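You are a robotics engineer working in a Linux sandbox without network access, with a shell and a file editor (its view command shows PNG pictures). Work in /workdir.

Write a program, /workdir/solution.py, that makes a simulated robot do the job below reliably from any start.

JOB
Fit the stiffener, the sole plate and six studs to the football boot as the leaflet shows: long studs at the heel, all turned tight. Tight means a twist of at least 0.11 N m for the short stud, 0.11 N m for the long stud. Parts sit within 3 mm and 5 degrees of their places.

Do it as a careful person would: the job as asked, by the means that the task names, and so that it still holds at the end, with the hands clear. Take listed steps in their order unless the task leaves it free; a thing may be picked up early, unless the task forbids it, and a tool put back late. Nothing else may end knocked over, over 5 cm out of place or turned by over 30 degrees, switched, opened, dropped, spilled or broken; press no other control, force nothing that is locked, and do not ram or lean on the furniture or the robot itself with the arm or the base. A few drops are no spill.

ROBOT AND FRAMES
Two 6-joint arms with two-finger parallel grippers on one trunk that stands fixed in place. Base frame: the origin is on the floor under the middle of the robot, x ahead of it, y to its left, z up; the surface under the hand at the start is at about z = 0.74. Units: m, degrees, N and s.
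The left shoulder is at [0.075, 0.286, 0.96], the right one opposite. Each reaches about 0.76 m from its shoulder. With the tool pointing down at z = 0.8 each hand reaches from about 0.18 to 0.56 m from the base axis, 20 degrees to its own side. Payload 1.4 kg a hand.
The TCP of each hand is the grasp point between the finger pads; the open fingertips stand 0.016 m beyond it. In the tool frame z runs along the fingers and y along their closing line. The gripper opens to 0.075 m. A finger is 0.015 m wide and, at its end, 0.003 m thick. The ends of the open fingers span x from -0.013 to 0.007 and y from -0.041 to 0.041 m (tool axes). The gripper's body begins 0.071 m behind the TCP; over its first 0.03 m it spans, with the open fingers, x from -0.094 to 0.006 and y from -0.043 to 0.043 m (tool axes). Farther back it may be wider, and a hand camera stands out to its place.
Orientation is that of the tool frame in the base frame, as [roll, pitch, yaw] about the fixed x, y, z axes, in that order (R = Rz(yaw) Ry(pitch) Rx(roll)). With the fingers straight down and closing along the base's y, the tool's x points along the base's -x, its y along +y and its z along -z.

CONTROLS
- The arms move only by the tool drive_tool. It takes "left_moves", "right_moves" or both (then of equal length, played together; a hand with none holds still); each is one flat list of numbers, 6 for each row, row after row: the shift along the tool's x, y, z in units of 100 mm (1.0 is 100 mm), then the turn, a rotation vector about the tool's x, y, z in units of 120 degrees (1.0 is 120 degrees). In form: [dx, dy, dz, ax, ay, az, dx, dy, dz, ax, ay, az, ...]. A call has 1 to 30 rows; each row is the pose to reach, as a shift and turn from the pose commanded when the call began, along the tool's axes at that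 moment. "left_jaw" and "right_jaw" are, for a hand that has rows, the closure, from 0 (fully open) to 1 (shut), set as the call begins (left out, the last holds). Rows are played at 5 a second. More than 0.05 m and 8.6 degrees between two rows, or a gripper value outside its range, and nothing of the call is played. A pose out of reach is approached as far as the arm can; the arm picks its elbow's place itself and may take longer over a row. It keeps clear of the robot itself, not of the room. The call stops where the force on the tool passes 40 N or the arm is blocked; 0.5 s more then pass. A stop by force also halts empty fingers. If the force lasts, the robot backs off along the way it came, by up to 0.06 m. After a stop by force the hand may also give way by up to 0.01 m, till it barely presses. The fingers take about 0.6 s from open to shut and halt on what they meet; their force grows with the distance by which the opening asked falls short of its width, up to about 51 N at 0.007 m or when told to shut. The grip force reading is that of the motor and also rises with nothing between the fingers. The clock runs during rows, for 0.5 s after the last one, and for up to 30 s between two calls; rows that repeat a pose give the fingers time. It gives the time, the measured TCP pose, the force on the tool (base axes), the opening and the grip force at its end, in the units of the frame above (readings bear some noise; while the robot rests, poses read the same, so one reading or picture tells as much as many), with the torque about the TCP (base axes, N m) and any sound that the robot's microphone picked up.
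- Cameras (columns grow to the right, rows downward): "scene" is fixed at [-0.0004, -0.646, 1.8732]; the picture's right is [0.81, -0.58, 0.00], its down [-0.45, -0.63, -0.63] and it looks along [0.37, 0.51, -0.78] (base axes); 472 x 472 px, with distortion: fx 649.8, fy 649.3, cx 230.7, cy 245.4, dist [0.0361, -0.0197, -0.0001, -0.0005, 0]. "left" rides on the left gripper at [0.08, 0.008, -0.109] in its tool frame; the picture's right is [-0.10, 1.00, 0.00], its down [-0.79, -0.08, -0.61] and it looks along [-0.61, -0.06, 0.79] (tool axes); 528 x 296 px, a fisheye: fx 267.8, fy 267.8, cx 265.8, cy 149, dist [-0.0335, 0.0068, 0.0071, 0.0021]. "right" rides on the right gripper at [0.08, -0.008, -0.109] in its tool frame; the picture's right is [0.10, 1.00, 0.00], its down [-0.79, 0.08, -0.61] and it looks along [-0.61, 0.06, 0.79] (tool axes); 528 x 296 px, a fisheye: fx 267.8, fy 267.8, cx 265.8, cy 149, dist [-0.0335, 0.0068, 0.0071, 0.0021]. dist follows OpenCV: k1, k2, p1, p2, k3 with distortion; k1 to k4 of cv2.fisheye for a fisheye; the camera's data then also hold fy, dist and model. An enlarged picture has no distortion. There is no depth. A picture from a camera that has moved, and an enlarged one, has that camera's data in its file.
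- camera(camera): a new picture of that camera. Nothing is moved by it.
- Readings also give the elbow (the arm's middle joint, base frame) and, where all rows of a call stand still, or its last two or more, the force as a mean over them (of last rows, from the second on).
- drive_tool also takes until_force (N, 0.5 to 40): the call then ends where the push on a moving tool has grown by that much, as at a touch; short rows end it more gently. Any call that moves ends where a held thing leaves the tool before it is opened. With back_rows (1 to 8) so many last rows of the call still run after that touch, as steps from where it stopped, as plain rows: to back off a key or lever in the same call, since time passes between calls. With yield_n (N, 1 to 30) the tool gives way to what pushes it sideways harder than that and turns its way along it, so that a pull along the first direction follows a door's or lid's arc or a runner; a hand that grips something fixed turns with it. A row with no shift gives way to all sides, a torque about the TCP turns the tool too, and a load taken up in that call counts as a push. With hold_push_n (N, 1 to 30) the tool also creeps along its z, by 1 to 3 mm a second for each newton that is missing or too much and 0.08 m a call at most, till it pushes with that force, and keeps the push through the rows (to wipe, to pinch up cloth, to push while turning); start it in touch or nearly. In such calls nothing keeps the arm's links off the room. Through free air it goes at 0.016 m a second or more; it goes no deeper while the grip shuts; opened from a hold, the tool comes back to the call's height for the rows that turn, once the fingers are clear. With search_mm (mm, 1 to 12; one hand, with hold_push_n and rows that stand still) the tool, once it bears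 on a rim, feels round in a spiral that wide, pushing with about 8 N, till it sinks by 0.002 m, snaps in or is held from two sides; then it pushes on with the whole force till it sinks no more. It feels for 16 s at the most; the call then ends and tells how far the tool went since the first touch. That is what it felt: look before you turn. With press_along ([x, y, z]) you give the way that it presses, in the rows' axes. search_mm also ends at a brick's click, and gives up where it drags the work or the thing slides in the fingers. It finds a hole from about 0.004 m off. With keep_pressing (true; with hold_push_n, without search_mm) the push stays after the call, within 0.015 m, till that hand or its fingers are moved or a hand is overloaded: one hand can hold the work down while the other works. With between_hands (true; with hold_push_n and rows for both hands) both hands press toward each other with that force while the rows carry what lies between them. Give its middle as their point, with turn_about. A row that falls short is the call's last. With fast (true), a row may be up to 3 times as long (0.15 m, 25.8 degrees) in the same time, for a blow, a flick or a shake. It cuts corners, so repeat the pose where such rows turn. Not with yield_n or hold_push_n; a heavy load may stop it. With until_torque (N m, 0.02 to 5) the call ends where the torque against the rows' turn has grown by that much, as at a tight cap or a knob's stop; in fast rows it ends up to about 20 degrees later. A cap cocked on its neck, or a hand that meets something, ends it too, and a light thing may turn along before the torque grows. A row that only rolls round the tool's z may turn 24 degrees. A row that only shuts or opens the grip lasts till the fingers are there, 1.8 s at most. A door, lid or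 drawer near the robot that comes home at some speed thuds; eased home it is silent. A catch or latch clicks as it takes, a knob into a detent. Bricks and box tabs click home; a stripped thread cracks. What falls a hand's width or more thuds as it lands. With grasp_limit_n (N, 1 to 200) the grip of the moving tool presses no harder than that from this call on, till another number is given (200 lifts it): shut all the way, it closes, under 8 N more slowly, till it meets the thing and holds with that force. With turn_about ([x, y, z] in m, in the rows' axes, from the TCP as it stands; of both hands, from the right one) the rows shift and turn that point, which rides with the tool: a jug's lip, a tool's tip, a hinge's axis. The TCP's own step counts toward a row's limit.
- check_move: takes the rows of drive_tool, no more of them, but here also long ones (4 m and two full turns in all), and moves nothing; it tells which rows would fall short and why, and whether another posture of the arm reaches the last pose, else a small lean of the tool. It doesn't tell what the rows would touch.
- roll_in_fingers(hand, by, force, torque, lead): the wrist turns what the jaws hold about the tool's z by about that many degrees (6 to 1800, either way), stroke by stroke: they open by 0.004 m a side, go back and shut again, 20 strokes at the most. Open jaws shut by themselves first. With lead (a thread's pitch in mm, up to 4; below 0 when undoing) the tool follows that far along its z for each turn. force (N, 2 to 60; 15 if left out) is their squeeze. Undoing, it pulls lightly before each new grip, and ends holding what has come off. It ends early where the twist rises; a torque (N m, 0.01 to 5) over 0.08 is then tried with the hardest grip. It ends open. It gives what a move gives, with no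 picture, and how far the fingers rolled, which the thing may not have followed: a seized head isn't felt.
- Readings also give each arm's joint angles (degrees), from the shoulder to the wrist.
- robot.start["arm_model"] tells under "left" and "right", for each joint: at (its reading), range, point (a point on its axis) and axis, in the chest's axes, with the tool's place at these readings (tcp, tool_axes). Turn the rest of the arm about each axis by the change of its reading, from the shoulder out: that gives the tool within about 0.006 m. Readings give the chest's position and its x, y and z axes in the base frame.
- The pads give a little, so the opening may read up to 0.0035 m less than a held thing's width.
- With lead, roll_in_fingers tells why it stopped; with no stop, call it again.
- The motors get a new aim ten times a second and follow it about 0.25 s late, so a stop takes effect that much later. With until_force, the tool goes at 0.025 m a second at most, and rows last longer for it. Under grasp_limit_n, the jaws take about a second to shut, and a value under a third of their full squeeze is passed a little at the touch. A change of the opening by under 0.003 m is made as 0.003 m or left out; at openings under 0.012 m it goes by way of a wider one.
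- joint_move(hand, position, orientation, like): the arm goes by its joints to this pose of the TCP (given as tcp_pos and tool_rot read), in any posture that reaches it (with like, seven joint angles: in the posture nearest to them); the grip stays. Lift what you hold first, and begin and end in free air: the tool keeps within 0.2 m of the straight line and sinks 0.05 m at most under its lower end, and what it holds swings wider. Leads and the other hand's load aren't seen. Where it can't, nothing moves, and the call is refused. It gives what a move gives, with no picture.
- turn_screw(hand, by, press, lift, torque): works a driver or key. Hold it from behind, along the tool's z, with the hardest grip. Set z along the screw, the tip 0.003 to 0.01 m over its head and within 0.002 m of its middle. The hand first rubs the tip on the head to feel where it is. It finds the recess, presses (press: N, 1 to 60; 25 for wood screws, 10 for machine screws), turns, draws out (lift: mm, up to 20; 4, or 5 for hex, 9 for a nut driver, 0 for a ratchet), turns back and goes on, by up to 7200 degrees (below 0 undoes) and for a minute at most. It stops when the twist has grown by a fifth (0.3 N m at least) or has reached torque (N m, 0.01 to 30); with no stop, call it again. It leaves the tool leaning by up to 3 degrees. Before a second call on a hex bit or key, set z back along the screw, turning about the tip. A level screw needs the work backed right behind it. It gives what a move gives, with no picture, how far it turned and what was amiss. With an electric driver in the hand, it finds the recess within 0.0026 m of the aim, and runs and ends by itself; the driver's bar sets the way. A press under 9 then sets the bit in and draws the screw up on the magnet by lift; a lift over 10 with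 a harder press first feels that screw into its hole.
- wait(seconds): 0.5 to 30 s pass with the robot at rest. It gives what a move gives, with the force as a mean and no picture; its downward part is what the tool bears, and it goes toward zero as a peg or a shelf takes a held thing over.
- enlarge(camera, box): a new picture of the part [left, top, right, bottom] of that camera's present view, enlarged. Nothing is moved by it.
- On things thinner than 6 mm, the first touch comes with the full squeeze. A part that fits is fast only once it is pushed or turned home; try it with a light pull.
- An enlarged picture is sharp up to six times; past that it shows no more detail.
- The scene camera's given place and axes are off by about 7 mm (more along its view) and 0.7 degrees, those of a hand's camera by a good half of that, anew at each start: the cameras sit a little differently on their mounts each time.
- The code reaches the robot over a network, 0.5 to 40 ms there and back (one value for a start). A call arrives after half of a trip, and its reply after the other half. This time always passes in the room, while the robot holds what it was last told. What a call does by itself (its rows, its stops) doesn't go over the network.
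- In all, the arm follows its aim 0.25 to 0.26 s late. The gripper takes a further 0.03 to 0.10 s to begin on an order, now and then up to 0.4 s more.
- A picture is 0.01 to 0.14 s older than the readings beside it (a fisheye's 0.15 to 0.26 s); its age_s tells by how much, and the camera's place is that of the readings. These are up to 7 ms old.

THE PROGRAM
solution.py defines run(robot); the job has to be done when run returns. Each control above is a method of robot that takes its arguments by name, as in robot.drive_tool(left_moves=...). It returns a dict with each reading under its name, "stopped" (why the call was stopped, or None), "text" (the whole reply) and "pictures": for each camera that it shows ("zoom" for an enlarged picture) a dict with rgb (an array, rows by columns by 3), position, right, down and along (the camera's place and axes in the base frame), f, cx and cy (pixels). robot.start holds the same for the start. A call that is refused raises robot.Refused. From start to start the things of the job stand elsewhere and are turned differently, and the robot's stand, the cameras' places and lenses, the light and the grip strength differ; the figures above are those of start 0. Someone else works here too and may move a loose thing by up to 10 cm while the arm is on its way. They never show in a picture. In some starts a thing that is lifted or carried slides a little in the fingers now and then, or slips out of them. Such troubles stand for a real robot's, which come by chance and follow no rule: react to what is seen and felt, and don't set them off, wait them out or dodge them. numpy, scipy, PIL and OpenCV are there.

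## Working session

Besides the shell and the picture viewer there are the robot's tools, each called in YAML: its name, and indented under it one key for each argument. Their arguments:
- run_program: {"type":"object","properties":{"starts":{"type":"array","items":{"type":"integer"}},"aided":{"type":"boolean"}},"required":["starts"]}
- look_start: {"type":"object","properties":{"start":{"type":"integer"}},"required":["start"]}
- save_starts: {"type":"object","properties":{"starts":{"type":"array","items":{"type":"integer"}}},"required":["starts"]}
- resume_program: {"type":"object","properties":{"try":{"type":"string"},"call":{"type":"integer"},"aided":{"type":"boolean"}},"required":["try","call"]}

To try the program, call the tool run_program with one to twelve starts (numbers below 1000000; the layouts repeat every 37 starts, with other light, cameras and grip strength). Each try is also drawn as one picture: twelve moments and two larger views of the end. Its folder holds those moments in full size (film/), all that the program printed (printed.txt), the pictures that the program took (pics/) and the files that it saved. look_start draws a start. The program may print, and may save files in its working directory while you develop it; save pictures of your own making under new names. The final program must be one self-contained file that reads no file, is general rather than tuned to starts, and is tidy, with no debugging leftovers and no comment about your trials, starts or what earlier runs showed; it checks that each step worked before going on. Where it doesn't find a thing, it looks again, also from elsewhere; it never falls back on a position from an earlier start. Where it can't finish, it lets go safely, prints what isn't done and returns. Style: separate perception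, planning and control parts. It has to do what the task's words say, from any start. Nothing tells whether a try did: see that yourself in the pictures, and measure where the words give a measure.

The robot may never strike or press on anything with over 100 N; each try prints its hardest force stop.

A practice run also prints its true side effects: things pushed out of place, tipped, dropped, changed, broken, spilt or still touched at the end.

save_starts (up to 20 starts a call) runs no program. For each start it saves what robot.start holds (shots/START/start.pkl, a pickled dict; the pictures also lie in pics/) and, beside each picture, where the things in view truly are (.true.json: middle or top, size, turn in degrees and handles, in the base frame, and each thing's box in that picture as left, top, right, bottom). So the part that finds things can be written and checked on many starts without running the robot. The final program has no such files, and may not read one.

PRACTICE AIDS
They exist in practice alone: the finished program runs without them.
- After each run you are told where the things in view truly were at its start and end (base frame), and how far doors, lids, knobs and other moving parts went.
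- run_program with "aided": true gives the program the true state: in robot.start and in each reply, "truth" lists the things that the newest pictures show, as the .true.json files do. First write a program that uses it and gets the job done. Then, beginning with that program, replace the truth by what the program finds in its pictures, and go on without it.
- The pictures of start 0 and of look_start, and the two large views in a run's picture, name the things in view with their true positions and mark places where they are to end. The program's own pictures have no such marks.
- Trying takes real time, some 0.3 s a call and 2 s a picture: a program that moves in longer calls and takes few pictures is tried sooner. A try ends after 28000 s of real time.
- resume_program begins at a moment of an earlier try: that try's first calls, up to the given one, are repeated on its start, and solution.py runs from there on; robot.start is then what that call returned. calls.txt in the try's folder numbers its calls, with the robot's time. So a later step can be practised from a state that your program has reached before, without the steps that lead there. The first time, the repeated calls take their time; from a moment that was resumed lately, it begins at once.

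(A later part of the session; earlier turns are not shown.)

```bash
cd /workdir && cat src/d_planning.py src/e_control.py
```

```text
# ====================================================================== planning
# Joints: base, shoulder, elbow, wrist pitch, wrist yaw, wrist roll.

UPPER_ARM, FOREARM, WRIST = 0.264, np.array([0.245, 0, 0.06]), 0.074
HAND = np.array([0.044, 0, 0.1663])
FLANGE_TO_TOOL = np.array([[0, 0, 1.0], [0, 1, 0], [-1, 0, 0]])
BASE = {"left": np.array([0.06, 0.3, 0.96]), "right": np.array([0.06, -0.3, 0.96])}
JOINT_AXES = (2, 1, 1, 1, 2, 2)
WRIST_RANGE = np.array([81, 81, 111])
STIFFNESS = np.radians([80, 80, 80, 10, 10, 10])  # N m for each degree
CRUISE_Z = SOLE_Z + 0.068
RIB_GRIP_Z, LUG_GRIP_Z, STUD_GRIP_Z = 4.2 * MM, 6.9 * MM, 2.4 * MM


class Trouble(Exception):
    """A step cannot go on as it is."""


def attitude(heading, pitch):
    """The tool's axes with upright pads, the fingers leaning from straight down by pitch toward heading."""
    return rot_z(heading) @ rot_y(-pitch) @ np.diag([-1.0, 1, -1])


def corner_pose(place, heading, pitch):
    """The tool's pose that puts the fingertips' lowest corners to both sides of that place."""
    return pose(attitude(heading, pitch), place) @ shift(*-FINGER_CORNER)


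def bearing(side, place):
    return np.degrees(np.arctan2(place[1] - BASE[side][1], place[0] - BASE[side][0]))


def links(side, q):
    """The frames of the six joints."""
    steps = [pose(rot_z(q[0]), BASE[side]), pose(rot_y(q[1]), (0.02, 0, 0)), pose(rot_y(q[2] - 90), (0, 0, UPPER_ARM)),
             pose(rot_y(q[3]), FOREARM), pose(rot_z(q[4]), (WRIST, 0, 0)), pose(rot_x(q[5]) @ FLANGE_TO_TOOL)]
    frames = [steps[0]]
    for step in steps[1:]:
        frames.append(frames[-1] @ step)
    return frames


def forward(side, q):
    return links(side, q)[-1] @ shift(*HAND)


def solve_joints(side, tool):
    """The joints for a pose of the tool, or None if it is too far."""
    wrist = carry(tool, -HAND) - BASE[side]
    base = np.degrees(np.arctan2(wrist[1], wrist[0]))
    fingers = rot_z(-base) @ tool[:3, 2]
    dip, yaw = np.arctan2(-fingers[2], fingers[0]), np.degrees(np.arcsin(fingers[1]))
    out, up = np.hypot(*wrist[:2]) - 0.02 - WRIST * np.cos(dip), wrist[2] + WRIST * np.sin(dip)
    fore = norm(FOREARM)
    cosine = (out ** 2 + up ** 2 - UPPER_ARM ** 2 - fore ** 2) / (2 * UPPER_ARM * fore)
    if abs(cosine) > 1:
        return None
    bend = np.arccos(cosine)
    shoulder = np.degrees(np.arctan2(out, up) - np.arctan2(fore * np.sin(bend), UPPER_ARM + fore * cosine))
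    elbow = np.degrees(bend + np.arctan2(FOREARM[2], FOREARM[0]))
    rest = (rot_z(base) @ rot_y(np.degrees(dip)) @ rot_z(yaw)).T @ tool[:3, :3] @ FLANGE_TO_TOOL.T
    return np.array([base, shoulder, elbow, np.degrees(dip) - shoulder - elbow + 90, yaw,
                     np.degrees(np.arctan2(rest[2, 1], rest[1, 1]))])


def ease(q):
    """How many degrees a posture has to spare before a limit or a nearly straight elbow."""
    if q is None:
        return -np.inf
    return min((q[2] - 42) / 2, 150 - q[2], q[1] + 60, *(WRIST_RANGE - np.abs(q[3:])))


def ease_at(side, tool):
    return ease(solve_joints(side, tool))


def levers(side, q, point):
    """How far a point of the tool goes for one degree of each joint, as columns."""
    frames = links(side, q)
    place = carry(frames[-1], HAND + point)
    return np.radians([np.cross(frame[:3, k], place - frame[:3, 3]) for frame, k in zip(frames, JOINT_AXES)]).T


def weight_torques(side, q):
    """What the arm's own weight does at each joint, in N m."""
    frames = links(side, q)
    at = [frame[:3, 3] for frame in frames]
    masses = [(1.3, (at[1] + at[2]) / 2, 1), (1.0, (at[2] + at[3]) / 2, 2), (0.45, 0.3 * at[3] + 0.7 * at[4], 3),
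              (0.4, carry(frames[5], [0, 0, 0.03]), 4), (0.6, carry(frames[5], [0.025, 0, 0.08]), 5)]
    axes = [frame[:3, k] for frame, k in zip(frames, JOINT_AXES)]
    moments = [sum(mass * (centre - at[j]) for mass, centre, link in masses if link >= j) for j in range(6)]
    return np.array([9.81 * (moment[0] * axis[1] - moment[1] * axis[0]) for moment, axis in zip(moments, axes)])


class Calibration:
    """Tells the true pose of a hand and its camera from the motors' readings.

    The unknowns are the joints' zeros, their sag under weight, their play, the camera's seat on the
    hand and the place of the boot, which stands still and serves as the target.
    """

    EXPECTED = np.r_[np.zeros(6), 0.08, 0.04, 0.08, 0.3, 0.5, 0.5, 0.13, 0.01, 0.01, 0.06, 0.18, 0.16, np.zeros(10)]
    SPREAD = np.r_[np.full(6, 2.0), 0.02, 0.02, 0.05, 0.2, 0.3, 0.1, 0.06, 0.01, 0.01, 0.06, 0.1, 0.1,
                   4, 4, 4, 0.4, 0.4, 0.4, 30, 30, 2.5, 5]

    def __init__(self, side, mount):
        self.side, self.given_mount = side, mount
        self.values = self.EXPECTED.copy()
        self.first_boot, self.fingers, self.records = None, None, []

    def error(self, load, slack, values=None):
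        values = self.values if values is None else values
        return values[:6] + values[6:12] * load - values[12:18] * slack

    @property
    def play(self):
        return np.maximum(self.values[12:18], 0.02)

    def readings_for(self, true):
        return true - self.error(weight_torques(self.side, true - self.values[:6]), 0.0)

    def mount(self, values=None):
        values = self.values if values is None else values
        return self.given_mount @ from_twist(np.r_[values[18:21] * MM, np.radians(values[21:24])])

    def boot(self, values=None):
        values = self.values if values is None else values
        return self.first_boot @ level(values[24:27] * MM, values[27])

    @staticmethod
    def _whitener(sighting, millimetres, degrees):
        spread = np.linalg.inv(sighting.information + np.eye(6))
        return np.linalg.cholesky(np.linalg.inv(
            spread + np.diag(np.r_[[millimetres * MM] * 3, [np.radians(degrees)] * 3] ** 2))).T

    def add_fingers(self, sighting):
        self.fingers = (inverse(sighting.pose), self._whitener(sighting, 0.15, 1.0))
        self.solve()

    def add_boot(self, q, load, slack, sighting):
        if self.first_boot is None:
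            seen = forward(self.side, q + self.error(load, slack)) @ self.mount() @ sighting.pose
            self.first_boot = level([*seen[:2, 3], SOLE_Z], yaw_of(seen))
        self.records.append((q, load, slack, inverse(sighting.pose), self._whitener(sighting, 0.4, 0.1)))
        self.solve()

    def _misfit(self, values):
        seat = inverse(self.mount(values))
        parts = [(values - self.EXPECTED) / self.SPREAD]
        if self.fingers:
            parts.append(self.fingers[1] @ to_twist(self.fingers[0] @ seat))
        for q, load, slack, unseen, whitener in self.records:
            tool = forward(self.side, q + self.error(load, slack, values))
            parts.append(whitener @ to_twist(unseen @ seat @ inverse(tool) @ self.boot(values)))
        return np.concatenate(parts)

    def solve(self):
        self.values = least_squares(self._misfit, self.values, loss="soft_l1", f_scale=2.0, x_scale=self.SPREAD,
                                    max_nfev=12).x


def corner_of(tool):
    return carry(tool, FINGER_CORNER)


def heading_of(tool):
    return np.degrees(np.arctan2(-tool[0, 1], tool[1, 1]))


def pitch_of(tool):
    fingers = rot_z(-heading_of(tool)) @ tool[:3, 2]
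    return np.degrees(np.arctan2(fingers[0], -fingers[2]))


def polar(side, tool):
    """Bearing, distance and height of the fingertips, and the hand's swing from the bearing and its pitch."""
    place = corner_of(tool)
    angle = bearing(side, place)
    return np.array([angle, norm((place - BASE[side])[:2]), place[2], wrap(heading_of(tool) - angle), pitch_of(tool)])


def within_reach(side, angle, distance, z, swing, pitch, spare=0.0):
    """The pose with these polar figures, drawn in toward the arm's base as far as it takes."""
    tools = [corner_pose([*(BASE[side] + rot_z(angle) @ [d, 0, 0])[:2], z], angle + swing, pitch)
             for d in np.arange(distance, min(distance, 0.25) - 0.005, -0.01)]
    return next((tool for tool in tools if ease_at(side, tool) >= spare),
                max(tools, key=lambda tool: ease_at(side, tool)))


def route(side, start, goal):
    """Poses that lead from start to goal: up, across above everything on the table, and down."""
    def climb(tool):
        angle, distance, z, swing, pitch = polar(side, tool)
        spare = min(0.0, ease_at(side, tool))
        heights = np.linspace(z, CRUISE_Z, 2 + int((CRUISE_Z - z) / 0.03))[1:] if z < CRUISE_Z else []
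        return [tool] + [within_reach(side, angle, distance, height, swing, pitch, spare) for height in heights]

    up, down = climb(start), climb(goal)
    first, last = polar(side, up[-1]), polar(side, down[-1])
    count = int(np.abs((last - first) / [8, 0.06, 0.06, 15, 15]).max()) + 1
    across = [within_reach(side, *figures) for figures in np.linspace(first, last, count + 1)[1:-1]]
    return up[1:] + across + down[::-1]


def backed_off(side, tool, height):
    """The pose from which the shoulder alone lowers the fingertips by that much to this pose."""
    q = solve_joints(side, tool)
    if q is None:
        return shift(z=height) @ tool
    return forward(side, q + np.eye(6)[1] * height / levers(side, q, FINGER_CORNER)[2, 1])


def balls_at(tool, gap):
    balls = hand_balls(gap)
    return carry(tool, balls[:, :3]), balls[:, 3]


def room_beside_boot(tool, gap, boot):
    """How far the hand keeps from the boot, its stand and the leaflet behind them."""
    centres, radii = balls_at(tool, gap)
    local = carry(inverse(boot), centres)
    return min((np.linalg.norm(np.maximum(np.abs(local - middle) - half, 0), axis=1) - radii).min()
               for middle, half in BOOT_BOXES)


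def room_between(tool, other, gap=0.075):
    (centres, radii), (others, other_radii) = balls_at(tool, gap), balls_at(other, gap)
    return (np.linalg.norm(centres[:, None] - others, axis=2) - radii[:, None] - other_radii).min()


def looking_pose(mount, target, heading, elevation, distance, slant):
    """The pose from which the camera sees the target that many degrees (slant) off the fingers' direction."""
    axes = attitude(heading, 90 - elevation - slant)
    eye = target - distance * rot_z(heading) @ rot_y(elevation)[:, 0]
    return pose(axes, eye - axes @ mount[:3, 3])


def overlook(side, mount, target, distance):
    """A pose that shows the target from well above, clear of the fingers."""
    tools = [looking_pose(mount, target, bearing(side, target), elevation, distance, 18)
             for elevation in range(64, 25, -4)]
    return max(tools, key=lambda tool: min(10, ease_at(side, tool)))


def watching_pose(side, mount, target, heading, elevation, others):
    """The nearest pose from which to watch the target along about that heading, clear of the other hand's poses."""
    for distance in np.arange(0.22, 0.46, 0.02):
        for turn, rise, slant in product((0, 10, -10), (0, -5), (20, 27, 36)):
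            tool = looking_pose(mount, target, heading + turn, elevation + rise, distance, slant)
            if (ease_at(side, tool) > 5 and balls_at(tool, 0.075)[0][:, 2].min() > SOLE_Z + 0.04
                    and min(room_between(tool, other) for other in others) > 0.04):
                return tool
    raise Trouble("the %s camera finds no place to watch from" % side)


def rib_grasp(side, part, boot):
    """A pose and an opening to take the stiffener by its rib and lay it in the pocket, or None.

    The jaws may be askew: the light part turns to lie flat between them as they shut.
    """
    for skew in range(0, 31, 5):
        gap, options = 0.034 + 0.0005 * skew, []
        for sign, flip, ahead, pitch in product({-1, 1} if skew else {0}, (0, 180), (-0.016, 0, 0.016), (38, 42, 46)):
            grip = corner_pose([ahead, 0, RIB_GRIP_Z], 0, pitch)
            tool = part @ pose(rot_z(flip)) @ level([ahead, 0, 0], sign * skew) @ shift(-ahead) @ grip
            spare = min(ease_at(side, tool), ease_at(side, boot @ shift(*(POCKET + 0.02 * UP)) @ grip),
                        (room_beside_boot(tool, gap, boot) - 0.012) / MM)
            if spare >= 2:
                options.append((min(spare, 12) - abs(ahead) * 150 - 0.2 * pitch, tool))
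        if options:
            return max(options, key=lambda option: option[0])[1], gap
    return None


def raking_poses(side, part):
    """Two poses between which the shut fingertips draw one end of the stiffener toward the arm."""
    end = min((carry(part, [x, 0, 5 * MM]) for x in (-0.026, 0.026)), key=lambda p: norm(p - BASE[side]))
    outward = rot_z(bearing(side, end))[:, 0]
    for pitch, roll in ((44, 0), (48, 0), (52, 30), (56, 30)):
        axes = attitude(bearing(side, end), pitch) @ rot_z(roll)
        tools = [pose(axes, end + way * outward) @ shift(*-FINGER_CORNER) for way in (0.022, -0.04)]
        if ease_at(side, tools[0]) > (2 if pitch < 56 else -3):
            return tools
    raise Trouble("the stiffener lies out of reach")


def lug_grasp(side, part, boot):
    """A pose and an opening to take the plate by the ends of the lug that will lie nearer to the arm."""
    toward = np.sign(carry(inverse(boot), BASE[side])[1])
    grips = [corner_pose([POCKET[0], toward * 21.5 * MM, LUG_GRIP_Z], -toward * 90, pitch) for pitch in (30, 35, 40)]
    grip = max(grips, key=lambda g: min(10, ease_at(side, part @ g), ease_at(side, boot @ shift(z=0.03) @ g)))
    return part @ grip, 0.058


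def stud_grasp(side, stud, pitch, boot):
    """The pose that takes a standing stud by two flats, in the easiest posture."""
    place = carry(stud, [0, 0, STUD_GRIP_Z])
    ahead = bearing(side, place)
    nearest = wrap(yaw_of(stud) - ahead, 60)
    tools = {swing: corner_pose(place, ahead + swing, pitch) for swing in nearest + np.array([-60, 0, 60])}
    return tools[max(tools, key=lambda swing: min(8, ease_at(side, tools[swing]), (room_beside_boot(
        tools[swing], 0.032, boot) - 0.01) / MM) - 0.05 * abs(swing))]


# ====================================================================== control

class Arm:
    """One arm with its camera. Poses are true ones, as far as the calibration knows.

    The joints are springs with dry friction, so the arm keeps its own aim for each joint and sends that as rows.
    """

    LOOSE = np.array([1, 0, 0, 0, 1, 1])  # joints whose play no weight takes up

    def __init__(self, robot, side):
        self.robot, self.side = robot, side
        self.slack, self.q = np.zeros(6), None
        picture = robot.start["pictures"][side]
        self.lens = View(picture)
        left, _, right = np.linalg.svd(np.array([picture["right"], picture["down"], picture["along"]]).T)
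        camera = pose(left @ right, picture["position"])
        self.calibration = Calibration(side, inverse(self._read_pose(robot.start)) @ camera)
        self._take(robot.start)
        self.aim = self.q.copy()
        self.lag = {1: np.array([0.3, 1.0, 0.7, 0.9, 0.65, 0.6]), -1: -np.array([0.3, 1.4, 1.2, 0.9, 0.65, 0.6])}
        self.kick = {1: np.array([0.42, 2.0, 1.0, 1.5, 1.1, 1.0]), -1: np.array([0.42, 2.3, 1.9, 1.5, 1.1, 1.0])}

    # ---- readings

    def _read_pose(self, reply):
        rotation = Rotation.from_euler("xyz", reply[self.side + "_tool_rot"], degrees=True).as_matrix()
        return pose(rotation, reply[self.side + "_tcp_pos"])

    def _take(self, reply):
        """Reads the joints, refined by the tool's place, which is told more finely than they are."""
        angles = np.array(reply[self.side + "_joint angles"])[[0, 1, 3, 4, 5, 6]] - [0, 0, 0, 0, 90, 0]
        q = angles * ([-1, 1, 1, 1, 1, -1] if self.side == "left" else [1, 1, 1, 1, -1, 1])
        slope = levers(self.side, q, np.zeros(3))
        miss = np.array(reply[self.side + "_tcp_pos"]) - forward(self.side, q)[:3, 3]
        q = q + slope.T @ np.linalg.solve(slope @ slope.T + 1e-6 * np.eye(3), miss)
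        if self.q is not None:
            self.slack = np.clip(self.slack + (q - self.q) / self.calibration.play, -1, 1)
        self.q, self.gap, self.reply = q, reply[self.side + "_finger_gap"], reply

    @property
    def rest(self):
        """How far the aim lies from a joint that no spring pulls."""
        return (self.lag[1] + self.lag[-1]) / 2

    @property
    def friction(self):
        return (self.lag[1] - self.lag[-1]) / 2

    @property
    def load(self):
        return weight_torques(self.side, self.q) - STIFFNESS * (self.aim - self.q - self.rest)

    @property
    def joints(self):
        return self.q + self.calibration.error(self.load, self.slack)

    @property
    def tool(self):
        return forward(self.side, self.joints)

    @property
    def camera(self):
        return self.tool @ self.calibration.mount()

    @property
    def boot(self):
        return self.calibration.boot()

    def joints_for(self, tool):
        q = solve_joints(self.side, tool)
        if ease(q) < -5:
            raise Trouble("a pose is out of reach of the %s arm" % self.side)
        return q

    # ---- moves

    def play(self, aims, gap=None, **options):
        """Sends aims for the joints as rows, 30 to a call."""
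        for first in range(0, len(aims), 30):
            back = inverse(forward(self.side, self.aim))
            twists = np.array([to_twist(back @ forward(self.side, q)) for q in aims[first:first + 30]])
            options[self.side + "_moves"] = np.c_[twists[:, :3] * 10, np.degrees(twists[:, 3:]) / 120].ravel().tolist()
            if gap is not None:
                options[self.side + "_jaw"] = float(np.clip(1 - gap / 0.075, 0, 1))
            self._take(self.robot.drive_tool(**options))
            self.aim = np.array(aims[first:first + 30][-1], float)
            if self.reply["stopped"] or "out of reach" in self.reply["text"]:
                self.aim = self.q.copy()
                raise Trouble("the %s arm was stopped (%s)" % (self.side, self.reply["stopped"] or "out of reach"))

    def rows(self, aims, pace=1.0):
        """Rows from the present aim through these aims, as long as the pace allows."""
        result, last = [], self.aim
        for aim in aims:
            count = 1
            while True:
                between = np.linspace(last, aim, count + 1)
                frames = [forward(self.side, q) for q in between]
                steps = np.array([to_twist(inverse(a) @ b) for a, b in zip(frames, frames[1:])])
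                excess = max(np.linalg.norm(steps[:, :3], axis=1).max() / (0.045 * pace),
                             np.degrees(np.linalg.norm(steps[:, 3:], axis=1).max()) / (8 * pace))
                if excess <= 1:
                    break
                count = max(count + 1, int(count * excess))
            result += list(between[1:])
            last = aim
        return result

    def led(self, way):
        """Aims that lead the joints along a way by as much as play and friction hold them back."""
        aims, last, side = [], self.joints, self.slack
        for q in way:
            share = np.clip((q - last) / 0.3, -1, 1)
            side = np.where(np.abs(share) > 0.3, np.sign(share), side)
            drive = np.where(self.LOOSE & (np.abs(share) < 0.5), 0.5 * side, share)
            aims.append(self.calibration.readings_for(q) + self.calibration.play * side + self.rest
                        + drive * self.friction)
            last = q
        return aims

    def move(self, *tools, pace=1.0, gap=None, hold=3, **options):
        """Goes through the poses, straight in the joints from one to the next."""
        self.move_joints([self.joints_for(tool) for tool in tools], pace, gap, hold, **options)

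    def move_joints(self, way, pace=1.0, gap=None, hold=3, **options):
        travel = way[-1] - (way[-2] if len(way) > 1 else self.joints)
        aims = self.rows(self.led(way), pace)
        self.play(aims + aims[-1:] * hold, gap, **options)
        for j in np.nonzero(np.abs(travel) > 2.5)[0]:
            lag = self.lag[int(np.sign(travel[j]))]
            lag[j] += 0.25 * np.clip(self.aim[j] - self.q[j] - lag[j], -0.5, 0.5)

    def travel(self, goal, pace=1.0, gap=None):
        self.move(*route(self.side, self.tool, goal), pace=pace, gap=gap)

    def at_ease(self, slack=None):
        """Offsets of the aim that leave each joint well within its friction, and its play taken up."""
        return self.rest + 0.5 * self.LOOSE * self.friction * (self.slack if slack is None else slack)

    def relax(self):
        self.play(self.rows([self.q + self.at_ease()]) + [self.q + self.at_ease()] * 2)

    def nudge(self, change):
        """Moves joints by less than their friction would let them, with one short kick each.

        The base is drawn along slowly instead, as the heavy arm would coast on through its play.
        """
        before, change = self.joints, np.clip(change, -1.0, 1.0)
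        sign = np.sign(change)
        slack = np.where(sign, sign, self.slack)
        start = self.q + self.calibration.play * (slack - self.slack)
        kick = np.where(sign > 0, self.kick[1], self.kick[-1])
        peak = np.where(sign, start + sign * kick + change / 0.6, start + self.at_ease())
        after = start + change + self.at_ease(slack)
        drawn = np.linspace(self.q[0] + 0.6 * sign[0] * kick[0], start[0] + change[0] + sign[0] * kick[0],
                            2 + int(abs(start[0] + change[0] - self.q[0]) / 0.12)) if sign[0] else []
        peak[0] = after[0] = drawn[0] if sign[0] else self.aim[0]
        rows = self.rows([peak, after], 1.05)
        if len(rows) > 2 and np.count_nonzero(change) > 1:
            first = np.where(np.arange(6) == np.argmax(np.abs(peak - self.aim) * [1, 2, 1, 0.5, 0.5, 0.1]), change, 0)
            self.nudge(first)
            return self.nudge(change - first)
        if sign[0]:
            rows += [np.r_[base, after[1:]] for base in [*drawn[1:], drawn[-1], drawn[-1]]]
            after[0] = drawn[-1] - 0.4 * sign[0] * kick[0]
        self.play(rows + [after] * 2)
        went = (self.joints - before) * sign
        for j in np.nonzero(change)[0]:
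            kick, short = self.kick[int(sign[j])], abs(change[j]) - went[j]
            stuck = went[j] < min(0.04, 0.4 * abs(change[j]))
            kick[j] = np.clip(kick[j] + ((0.1 if j else 0.03) + 0.5 * short if stuck else np.clip(0.5 * short, -0.3, 0.3)),
                              0.1, 3.4)

    def correction(self, goal, point, within, height, degrees):
        """The change of the joints that is still due before the tool is at the goal.

        Small misses are left to the base, the wrist's pitch and, for the height, the shoulder.
        """
        tool, q = self.tool, self.joints
        slope = levers(self.side, q, point)
        if np.degrees(norm(to_twist(inverse(tool) @ goal)[3:])) > degrees:
            change = self.joints_for(goal) - q
            return np.where(np.abs(change) > [0.03, 0.06, 0.08, 0.1, 0.15, 0.15], change, 0)
        change = np.zeros(6)
        change[[0, 1, 3]] = np.linalg.solve(slope[:, [0, 1, 3]], carry(goal, point) - carry(tool, point))
        effect = np.linalg.norm(slope * change, axis=0) / MM
        return np.where(effect > [within, height, 0, within, 0, 0], change, 0)

    def settle(self, goal, point=FINGER_CORNER, within=0.5, height=0.8, degrees=1.5, tries=12):
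        """Brings a point of the tool to its place in the goal pose, within so many mm across and in height."""
        for _ in range(tries):
            change = self.correction(goal, point, within, height, degrees)
            if not change.any():
                return True
            if np.abs(change).max() > 2.0:
                self.move_joints([self.joints + change], pace=0.3)
            else:
                self.nudge(change)
        return False

    def pushing(self, q, newtons):
        """What the aims must lie beyond the joints for the fingertips to push down with that force."""
        return -newtons * np.degrees(levers(self.side, q, FINGER_CORNER)[2]) / STIFFNESS

    def lower(self, depth):
        """Lets the fingertips down by the shoulder alone."""
        start = self.q + self.at_ease()
        turn = -depth / levers(self.side, self.q, FINGER_CORNER)[2, 1]
        shoulder = np.eye(6)[1]
        aims = [start + shoulder * (self.friction[1] + 0.15 + part) for part in np.linspace(0, turn, 4)]
        self.play(self.rows(aims) + aims[-1:] * 3)

    def press(self, newtons):
        """Pushes straight down on what the fingers hold against."""
        aim = self.q + self.at_ease() + self.pushing(self.q, newtons) + np.eye(6)[1] * self.friction[1]
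        self.play(self.rows([aim], 0.3) + [aim] * 3)

    def swing(self, tool, place, angles, newtons=0.0, pace=1.0, wait=0, gap=None, **options):
        """Takes the hand through that pose turned by these angles about the upright through the place."""
        way = [self.joints_for(level(place, angle) @ shift(*-place) @ tool) for angle in angles]
        aims = [aim + self.pushing(q, newtons) for aim, q in zip(self.led(way), way)]
        self.play([self.aim] * wait + self.rows(aims, pace) + aims[-1:] * 2, gap, **options)

    def grip(self, gap, newtons=None, rows=3):
        options = {} if newtons is None else {"grasp_limit_n": newtons}
        self.play([self.aim] * rows, gap, **options)

    # ---- pictures

    def picture(self):
        return View(self.robot.camera(camera=self.side)["pictures"][self.side])

    def close_up(self, points, margin=8 * MM):
        """An enlarged picture of these places."""
        points = carry(inverse(self.camera), points)
        pixels = self.lens.pixels(points)
        border = margin / MM * self.lens.pixels_per_mm(points).max()
        low, high = pixels.min(0) - border, pixels.max(0) + border
        half = np.clip((high - low) / 2, 44, self.lens.size / 2)
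        middle = np.clip((low + high) / 2, half, self.lens.size - half)
        box = [int(v) for v in np.r_[middle - half, middle + half]]
        return View(self.robot.enlarge(camera=self.side, box=box)["pictures"]["zoom"])

    def close_ups(self, thing, frame, margin=8 * MM):
        """Enlarged pictures of a thing: a long one in two halves."""
        points = thing.outline
        halves = [points[points[:, 0] < 0.02], points[points[:, 0] > -0.02]] if thing.marks else [points]
        return [self.close_up(carry(frame, half), margin) for half in halves]

    def blockers(self, solids=()):
        """The gripper and these bodies of the base frame, in the camera's frame."""
        seat, back = inverse(self.calibration.mount()), inverse(self.camera)
        return [solid.moved(seat) for solid in gripper_solids(self.gap)] + [solid.moved(back) for solid in solids]

    def locate(self, views, model, guess, spread, reach_mm=0, turn=0, solids=(), flat=True):
        """Fits a thing near the guessed pose; the sighting's pose is in the base frame.

        It is first sought in its own plane if it is flat, else across the line of sight.
        """
        camera, blockers = self.camera, self.blockers(solids)
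        frame = inverse(camera) @ guess
        if reach_mm:
            frame = (slide(views, frame, model, blockers, reach_mm, turn) if flat
                     else slide_across(views, frame, model, blockers, reach_mm))
        wide = (7, 5, 4) if reach_mm >= 15 else ()
        sighting = align(views, frame, model, blockers, spread, wide + (3, 2, 1.3, 0.8, 0.6))
        return sighting._replace(pose=camera @ sighting.pose)
```

```bash
cd /workdir && cat src/f_job.py dbg.py exp9.py
```

```text
# ====================================================================== the job

class Job:
    def __init__(self, robot):
        self.robot = robot
        self.left, self.right = Arm(robot, "left"), Arm(robot, "right")
        self.block, self.stock, self.fitted = None, {}, []

    def other(self, arm):
        return self.left if arm is self.right else self.right

    def seen_by(self, arm, frame):
        """A pose known to the other arm, in this arm's terms; the boot is their common ground."""
        return arm.boot @ inverse(self.other(arm).boot) @ frame

    def other_hand(self, arm):
        other = self.other(arm)
        return [solid.moved(self.seen_by(arm, other.tool)) for solid in gripper_solids(other.gap)]

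    def park(self, arm):
        outward = np.sign(BASE[arm.side][1])
        arm.travel(within_reach(arm.side, 15 * outward, 0.28, 1.0, 0, 10))

    # ---- finding things

    def spot(self, arm, thing, centre, half):
        """Looks for a thing round a place from where the camera is now."""
        unsure = 1.0 if len(arm.calibration.records) > 3 else 4.0
        for _, guess in likely_poses(arm.picture(), arm.camera, arm.blockers(), thing, centre, half):
            views = arm.close_ups(thing, guess, 25 * MM)
            sighting = arm.locate(views, thing.model, guess, (10, 10, 4 * unsure, 0.7 * unsure, 0.7 * unsure, 5), 18, 6)
            for _ in range(2):
                if sighting.support < 0.7:
                    sighting = arm.locate(views, thing.model, sighting.pose, (10, 10, 2 * unsure, unsure, unsure, 5), 8, 2)
            note(arm, views, "spot " + thing.name, thing.model, sighting)
            if sighting.support > 0.45 and sighting.count > 25:
                return sighting.pose
        return None

    def find(self, arm, thing, near):
        """Looks for a thing from one place after another, first round the place near."""
        places = [BASE[arm.side] + rot_z(angle) @ [distance, 0, 0]
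                  for angle in (0, -30, 30) for distance in (0.42, 0.58, 0.28)]
        for place in [near] + sorted(places, key=lambda place: norm(place[:2] - near[:2])):
            target = np.array([*place[:2], thing.level])
            height = 0.36 if thing is BOOT else 0.42
            arm.travel(overlook(arm.side, arm.calibration.mount(), target, height), gap=0.075)
            frame = self.spot(arm, thing, target, 0.36)
            if frame is not None:
                return frame
        raise Trouble("the %s is not to be seen" % thing.name)

    # ---- getting to know the arms

    def seat_camera(self, arm):
        """Finds from the fingertips where the camera sits on the hand."""
        views = [arm.close_up([carry(arm.tool, [0, side * arm.gap / 2, 8 * MM])], 15 * MM) for side in (-1, 1)]
        model, seat = finger_model(arm.gap), inverse(arm.calibration.mount())
        facing = pose(position=carry(seat, FINGER_CORNER))
        frame = slide(views, facing, placed(model, inverse(facing) @ seat), [], 11) @ inverse(facing) @ seat
        sighting = align(views, frame, model, [], (6, 6, 6, 0.5, 0.5, 0.5), (4, 3, 2, 1.3, 0.8, 0.5))
        log("fingers", sighting.support)
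        if sighting.support > 0.7:
            arm.calibration.add_fingers(sighting)
        return sighting.support > 0.7

    def calibrate(self, arm):
        """Looks at the boot from many postures to learn how the arm's readings err."""
        outward = np.sign(BASE[arm.side][1])
        for angle in (15, 0, 30):
            arm.travel(within_reach(arm.side, angle * outward, 0.28, 1.0, 0, angle / 3), gap=0.075)
            if self.seat_camera(arm):
                break
        else:
            raise Trouble("the %s camera doesn't see its fingers" % arm.side)
        boot = self.find(arm, BOOT, np.array([0.5, 0.0]))
        for inward, aside, height, swing, pitch in (
                (0.09, 0.03, 0.09, 0, 28), (0.05, 0.05, 0.06, 45, 33), (0.05, 0.05, 0.06, -45, 33),
                (0, 0, 0.04, -30, 46), (0, 0, 0.04, 30, 46), (0, 0.08, 0.04, 0, 40), (0.01, -0.06, 0.04, 0, 48),
                (0.07, 0.04, 0.07, 20, 25), (0.02, 0.05, 0.03, -20, 38), (0.03, 0.0, 0.04, 10, 42)):
            place = np.array([boot[0, 3] - inward, boot[1, 3] + aside * outward, SOLE_Z + height])
            angle, distance = polar(arm.side, corner_pose(place, 0, 0))[:2]
            arm.move(within_reach(arm.side, angle, distance, place[2], swing, pitch, 4))
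            new = len(arm.calibration.records) < 3
            views = arm.close_ups(BOOT, boot, (15 if new else 5) * MM)
            sighting = arm.locate(views, boot_model, boot, (10, 10, 10, 4, 4, 4), 25 if new else 8, 4 if new else 1)
            for _ in range(2):
                if sighting.support < 0.75:
                    sighting = arm.locate(views, boot_model, sighting.pose, (10, 10, 10, 4, 4, 4), 15, 2)
            note(arm, views, "calibrate", boot_model, sighting)
            if sighting.support > 0.55:
                arm.calibration.add_boot(arm.q, arm.load, arm.slack,
                                         sighting._replace(pose=inverse(arm.camera) @ sighting.pose))
                boot = arm.boot
        log("calibration", arm.calibration.values, "misfit", np.sqrt(np.mean(arm.calibration._misfit(arm.calibration.values)[34:] ** 2)), arm.lag)
        if len(arm.calibration.records) < 5:
            raise Trouble("the %s camera doesn't see the boot well" % arm.side)
        self.park(arm)

    # ---- the stiffener and the plate

    def refit(self, arm, thing, frame, reach_mm=6, turn=2, spread=(4, 4, 1.5, 0.4, 0.4, 3)):
        views = arm.close_ups(thing, frame, (6 + reach_mm) * MM)
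        sighting = arm.locate(views, thing.model, frame, spread, reach_mm, turn)
        note(arm, views, thing.name, thing.model, sighting)
        if sighting.support < 0.45:
            raise Trouble("the %s is not where it was" % thing.name)
        return sighting.pose

    def rake(self, arm, part):
        """Draws a far stiffener nearer by one end."""
        first, last = raking_poses(arm.side, part)
        arm.travel(backed_off(arm.side, first, 0.035), gap=0.0)
        first, last = raking_poses(arm.side, self.refit(arm, STIFFENER, part, 12, 5))
        arm.move(backed_off(arm.side, first, 0.018), pace=0.3)
        arm.settle(first, within=1.5, degrees=3)
        arm.move(*[shift(*(last - first)[:3, 3] * share) @ first for share in (0.25, 0.5, 0.75, 1)], pace=0.2)
        arm.move(shift(z=0.03) @ last)

    def take(self, arm, thing, part, plan, width):
        """Grips a part that lies on the table and lifts it; gives its pose in the hand."""
        tool, gap = plan
        grip = inverse(part) @ tool
        arm.travel(backed_off(arm.side, tool, 0.035), gap=gap)
        part = self.refit(arm, thing, part, 14, 4, (5, 5, 4, 0.4, 0.4, 3))
        arm.move(shift(z=0.009) @ part @ grip, pace=0.3)
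        for _ in range(3):
            arm.settle(part @ grip, within=0.7)
            part = self.refit(arm, thing, part, 3, 1)
            if not arm.correction(part @ grip, FINGER_CORNER, 1.2, 1.2, 3).any():
                break
        arm.grip(0.0, 200, rows=6)
        log("gap", arm.gap)
        if not width - 4 * MM < arm.gap < width + 1.5 * MM:
            arm.grip(gap)
            raise Trouble("the fingers missed the %s" % thing.name)
        tool = arm.tool
        part = level(corner_of(tool), wrap(heading_of(tool) - yaw_of(part), 90)) @ shift(*-corner_of(tool)) @ part
        arm.move(*[within_reach(arm.side, *(polar(arm.side, tool) + [0, 0, height, 0, 0]), -2) for height in (0.015, 0.04)], pace=0.3)
        return inverse(arm.tool) @ self.refit(arm, thing, arm.tool @ inverse(tool) @ part, 8, 3, (5, 5, 3, 3, 3, 3))

    def watch_boot(self, watcher, target, heading, elevation, tools):
        """Stations the other arm's camera and lets it find the boot, before the hand at work hides it."""
        watcher.travel(watching_pose(watcher.side, watcher.calibration.mount(), carry(watcher.boot, target),
                                     heading, elevation, [self.seen_by(watcher, tool) for tool in tools]), gap=0.075)
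        watcher.relax()

    def sight_boot(self, arm, model=boot_model, solids=()):
        views = arm.close_ups(BOOT, arm.boot, 4 * MM)
        sighting = arm.locate(views, model, arm.boot, (2, 2, 2, 0.5, 0.5, 0.5), 4, 0, solids)
        note(arm, views, "boot", model, sighting)
        return sighting

    def sight_part(self, arm, thing, boot, guess, reach_mm, solids=()):
        """Where a part is on the boot, as this camera sees it."""
        views = arm.close_ups(thing, boot.pose @ guess, (6 + reach_mm) * MM)
        sighting = arm.locate(views, thing.model, boot.pose @ guess, (4, 4, 3, 1.5, 1.5, 2), reach_mm, 1, solids)
        note(arm, views, thing.name, thing.model, sighting)
        if sighting.support < 0.35:
            raise Trouble("the %s is not to be seen over the boot" % thing.name)
        return relative(sighting, boot, arm.camera[:3, 3], 0.002)

    def lay(self, arm, thing, held, seat, hover, heading, degrees):
        """Brings the held part to its seat on the boot, as the other arm's camera guides it, and lets it go."""
        watcher, point = self.other(arm), held[:3, 3]
        goal = arm.boot @ seat @ inverse(held)
        self.watch_boot(watcher, seat[:3, 3], heading, 38, [goal, shift(z=0.07) @ goal])
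        boot = self.sight_boot(watcher, boot_model if thing is STIFFENER else stiffened_boot_model)
        arm.travel(backed_off(arm.side, goal, 0.035), pace=0.6)
        held = inverse(arm.tool) @ self.refit(arm, thing, arm.tool @ held, 6, 2, (4, 4, 3, 3, 3, 3))
        goal = arm.boot @ seat @ inverse(held)
        arm.move(backed_off(arm.side, goal, hover + 0.008), pace=0.3)
        for attempt in range(8):
            arm.settle(backed_off(arm.side, goal, hover), point, 0.3, 1.0, degrees, tries=5)
            sightings = [self.sight_part(watcher, thing, boot, inverse(goal @ held @ inverse(seat)) @ arm.tool @ held, 3,
                                         self.other_hand(watcher))]
            if thing is STIFFENER:
                own = self.sight_boot(arm, solids=[solid.moved(arm.tool @ held) for solid in (FLANGE, RIB)])
                sightings.append(self.sight_part(arm, thing, own, inverse(own.pose) @ arm.tool @ held, 0))
            where = fused(sightings)
            log("lay", [offset(seat, s.pose) for s in sightings], offset(seat, where))
            goal = arm.tool @ held @ inverse(where) @ seat @ inverse(held)
            if not arm.correction(backed_off(arm.side, goal, hover), point, 0.45, 1.5, 1.3 * degrees).any():
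                break
        arm.lower(hover + 0.002)
        where = self.sight_part(watcher, thing, boot, seat, 3, self.other_hand(watcher)).pose
        log("lowered", offset(seat, where))
        arm.press(3)
        where = self.sight_part(watcher, thing, boot, where, 0, self.other_hand(watcher)).pose
        log("pressed", offset(seat, where))
        arm.relax()
        arm.grip(arm.gap + 0.02)
        arm.move(backed_off(arm.side, arm.tool, 0.035), pace=0.4)
        where = self.sight_part(watcher, thing, boot, where, 2, self.other_hand(watcher)).pose
        log("let go", offset(seat, where))
        return where

    def fit_stiffener(self):
        arm = self.left
        near = BASE[arm.side] + [0.54, 0, 0]
        for _ in range(4):
            part = self.find(arm, STIFFENER, near)
            near = part[:3, 3]
            plan = rib_grasp(arm.side, part, arm.boot)
            if plan:
                break
            self.rake(arm, part)
        held = self.take(arm, STIFFENER, part, plan, 11.4 * MM)
        if abs(wrap(heading_of(inverse(held)))) > 90:
            held = held @ pose(rot_z(180))
        self.lay(arm, STIFFENER, held, shift(*POCKET), 6 * MM, 25, 0.7)

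    def fit_plate(self):
        arm = self.left
        part = self.find(arm, PLATE, BASE[arm.side] + [0.38, 0, 0])
        held = self.take(arm, PLATE, part, lug_grasp(arm.side, part, arm.boot), 40 * MM)
        self.lay(arm, PLATE, held, np.eye(4), 13 * MM, 55, 0.35)

    # ---- the studs

    def survey_block(self):
        arm = self.right
        near = BASE[arm.side] + [0.4, 0.05, 0] if self.block is None else self.block[:3, 3]
        self.block = self.find(arm, STUD_BLOCK, near)
        self.stock = stock_in(arm.close_ups(STUD_BLOCK, self.block)[0], inverse(arm.camera) @ self.block)
        log("stock", self.stock)

    def sight_stud_in_block(self, seat, reach_mm, turn):
        """The pose of a stud in the block, turned as its hexagon is."""
        arm, heel = self.right, self.stock[seat]
        thing = STUD_BLOCK._replace(model=stocked_block_model(self.stock))
        self.block = self.refit(arm, thing, self.block, reach_mm, turn, (5, 5, 4, 0.5, 0.5, 3))
        return self.block @ shift(*BLOCK_SEATS[seat], BLOCK_TOP)

    def take_stud(self, heel, pitch):
        """Takes the nearest stud of that kind from the block; gives its pose in the hand."""
        arm = self.right
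        seats = {seat: self.block @ shift(*BLOCK_SEATS[seat], BLOCK_TOP) for seat in self.stock}
        seat = min((seat for seat in seats if self.stock[seat] == heel),
                   key=lambda seat: norm(seats[seat][:3, 3] - BASE[arm.side]))
        place = seats[seat][:3, 3]
        arm.travel(backed_off(arm.side, corner_pose(place, bearing(arm.side, place), pitch), 0.05), gap=0.034)
        stud = self.sight_stud_in_block(seat, 14, 4)
        views = [arm.close_up([carry(stud, [0, 0, 6 * MM])], 14 * MM)]
        stud = arm.locate(views, stud_model(heel, hexagon=False), stud, (1, 1, 1, 0.2, 0.2, 0.01)).pose
        turn = pose(rot_z(hexagon_turn(views, inverse(arm.camera) @ stud, heel, arm.blockers())))
        note(arm, views, "hex", stud_model(heel), Sighting(stud @ turn, 0, 0, 0))
        stud = self.block @ shift(*BLOCK_SEATS[seat], BLOCK_TOP) @ turn
        heading = heading_of(stud_grasp(arm.side, stud, pitch, arm.boot))
        for height in (0.03, 0.008):
            arm.move(shift(z=height) @ corner_pose(carry(stud, [0, 0, STUD_GRIP_Z]), heading, pitch), pace=0.4)
        for _ in range(4):
            stud = self.sight_stud_in_block(seat, 3, 1) @ turn
            goal = corner_pose(carry(stud, [0, 0, STUD_GRIP_Z]), heading, pitch)
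            log("approach", offset(level(corner_of(goal), heading), level(corner_of(arm.tool), heading_of(arm.tool))), pitch_of(arm.tool))
            if not arm.correction(goal, FINGER_CORNER, 0.7, 0.6, 3).any():
                break
            arm.settle(goal, within=0.5, height=0.4, degrees=3)
        arm.grip(0.0, 200, rows=6)
        log("gap", arm.gap)
        held = inverse(arm.tool) @ stud
        arm.move(*[shift(z=height) @ arm.tool for height in (0.01, 0.02, 0.04)], pace=0.3)
        del self.stock[seat]
        return held

    def sight_stud(self, arm, hole, guess, reach_mm=3, spread=(1, 1, 1, 1.5, 1.5, 4)):
        """Where a stud is on the boot, as this camera sees it beside the plate's washers."""
        heel = HOLE_IS_HEEL[hole]
        near = HOLES[HOLE_IS_HEEL == heel]
        hidden = self.other_hand(arm) + studs_at([(arm.boot @ stud_seat(k), HOLE_IS_HEEL[k]) for k in self.fitted])
        views = [arm.close_up(carry(arm.boot, np.vstack([at_height(near, PLATE_TOP), guess[:3, 3] + 6 * MM * UP])), 15 * MM)]
        plate = arm.locate(views, plate_model, arm.boot, (2, 2, 2, 0.4, 0.4, 0.4), 3, 0,
                           hidden + studs_at([(arm.boot @ guess, heel)]))
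        stud = arm.locate(views, stud_model(heel, thread=True), plate.pose @ guess, spread, reach_mm, 0, hidden, False)
        note(arm, views, "stud", together(stud_model(heel), placed(plate_model, inverse(stud.pose) @ plate.pose)), stud)
        log("      plate %.2f %d" % (plate.support, plate.count), offset(stud_seat(hole), inverse(plate.pose) @ stud.pose))
        return relative(stud, plate, arm.camera[:3, 3], 0.03)

import pickle, time, os, base64, io
np.set_printoptions(precision=2, suppress=True, linewidth=220)
_N = [0]
STATE = None
ROBOT = [None]
def show(arm, views, tag, *things):
    """things: (model, base pose)"""
    back = inverse(arm.camera)
    for view in views:
        im = view.rgb.astype(np.uint8).copy()
        for model, frame in things:
            for edge in visible_edges(model, back @ frame, arm.blockers()):
                for p in view.project(back @ frame, edge)[1]:
                    cv2.circle(im, tuple(int(round(v * 16)) for v in p), 12, (0, 255, 0), -1, cv2.LINE_AA, 4)
        _N[0] += 1
        cv2.imwrite('o%03d_%s.jpg' % (_N[0], tag), im[::-1, ::-1, ::-1], [cv2.IMWRITE_JPEG_QUALITY, 92])
def fmt(T):
    return '%s yaw %.1f tilt %.1f' % (T[:3, 3] * 1e3, yaw_of(T), tilt_of(T))
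class Counted:
    def __init__(self, robot):
        self.r, self.n, self.start, self.Refused, self.truth = robot, 0, robot.start, robot.Refused, {}
        ROBOT[0] = self; self.t = 0
    def __getattr__(self, name):
        f = getattr(self.r, name)
        def call(**k):
            r = f(**k); self.n += 1; self.t = r.get('t', self.t)
            if r.get('truth'): self.truth = r['truth']
            return r
        return call
class _P(pickle.Pickler):
    def persistent_id(self, o):
        if isinstance(o, Counted): return 'robot'
        if isinstance(o, type) and o.__name__ in globals() and globals()[o.__name__] is o and o.__module__ == __name__: return 'c:' + o.__name__
        if isinstance(o, np.ndarray) and o.size > 50000: return 'big'
def checkpoint(name, robot, state):
    b = io.BytesIO(); _P(b).dump((state, robot.n))
    open('ck_%s.pkl' % name, 'wb').write(b.getvalue()); print('CHECKPOINT', name, robot.n)
def restore(robot):
    class U(pickle.Unpickler):
        def persistent_load(self, p):
            return robot if p == 'robot' else None if p == 'big' else globals()[p[2:]]
    state, robot.n = U(io.BytesIO(base64.b64decode(STATE))).load()
    return state
_play = Arm.play
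def _logged(self, aims, gap=None, **options):
    q, aim = self.q.copy(), self.aim.copy()
    try:
        _play(self, aims, gap, **options)
    finally:
        with open('moves.pkl', 'ab') as f:
            pickle.dump(dict(side=self.side, q0=q, aim0=aim, aims=np.array(aims), q=self.q.copy(), gap=self.gap, t=self.reply['t'], force=self.reply[self.side + '_force'], moment=self.reply[self.side + '_moment'], joints=self.joints, options=options), f)
Arm.play = _logged
def truth(robot, word):
    t = robot.truth; t = t.get('things', t) if isinstance(t, dict) else t
    return [x for x in t if word in x['name']]
def log(*a):
    print('%5.0f %4d' % (ROBOT[0].t, ROBOT[0].n), *[round(x, 4) if isinstance(x, float) else x for x in a])
def dump(arm, views, tag, frame, **more):
    with open('notes.pkl', 'ab') as f:
        pickle.dump(dict(n=_N[0], tag=tag, side=arm.side, camera=arm.camera, tool=arm.tool, gap=arm.gap, frame=frame, boot=arm.boot if arm.calibration.first_boot is not None else None,
                         views=[v.__dict__ | {'rgb': cv2.imencode('.jpg', v.rgb.astype(np.uint8), [cv2.IMWRITE_JPEG_QUALITY, 97, cv2.IMWRITE_JPEG_SAMPLING_FACTOR, cv2.IMWRITE_JPEG_SAMPLING_FACTOR_444])[1]} for v in views], **more), f)
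def note(arm, views, tag, model, s):
    show(arm, views, tag.replace(' ', '_'), (model, s.pose))
    dump(arm, views, tag, s.pose)
    log('  o%03d' % _N[0], arm.side[0], tag, fmt(s.pose), '%.2f' % s.support, s.count)
def offset(a, b):
    t = to_twist(inverse(a) @ b)
    return '(%.1f %.1f %.1f | %.1f %.1f %.1f)' % (*(t[:3] * 1e3), *np.degrees(t[3:]))
def tr(word):
    return [(x['centre'], x['yaw'], x['tilt']) for x in truth(ROBOT[0], word)]

def run(robot):
    robot = Counted(robot); job = restore(robot); a, l = job.right, job.left
    hole = 0; seat = stud_seat(hole); z = .0003
    def state(tag):
        log(tag, 'c', (corner_of(a.tool) - carry(a.boot @ seat, [0, 0, z])) * 1e3, 'hd %.1f' % heading_of(a.tool), 'lag', a.aim - a.q - a.rest, 'gap', a.gap, a.reply['right_grip_force'], 'M', a.reply['right_moment'], [x[1:] for x in tr('short') if x[0][2] > .8], [s for s in a.reply['text'].split('\n') if 'sound' in s or 'hear' in s or 'crack' in s])
    now = -30; fix = np.array([0, 0, -.001])
    for k, (H0, F) in enumerate(((70, 12), (70, 12), (71, 200))):
        place = carry(a.boot @ seat, [0, 0, z + (.004 if k < 2 else .003)])
        a.swing(corner_pose(place + fix, 0, 40), place + fix, np.linspace(now, H0, 14)[1:], wait=2, gap=.03)
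        state('back')
        fix = fix + .7 * (place - corner_of(a.tool)); now = H0
        if k == 2: a.settle(corner_pose(place, H0, 40), within=.6, degrees=3); state('settled')
        for to in ((-30,) if k < 2 else (50, 30, *range(26, -36, -4))):
            try:
                a.swing(corner_pose(place, 0, 40), place, np.linspace(now, to, 2 + int(abs(now - to) / 7.5))[1:], wait=6 * (now == H0), gap=0, grasp_limit_n=F); now = to
            except Trouble as e:
                log(e); break
            state('F%d' % F)
    a.grip(.03); state('open')
```

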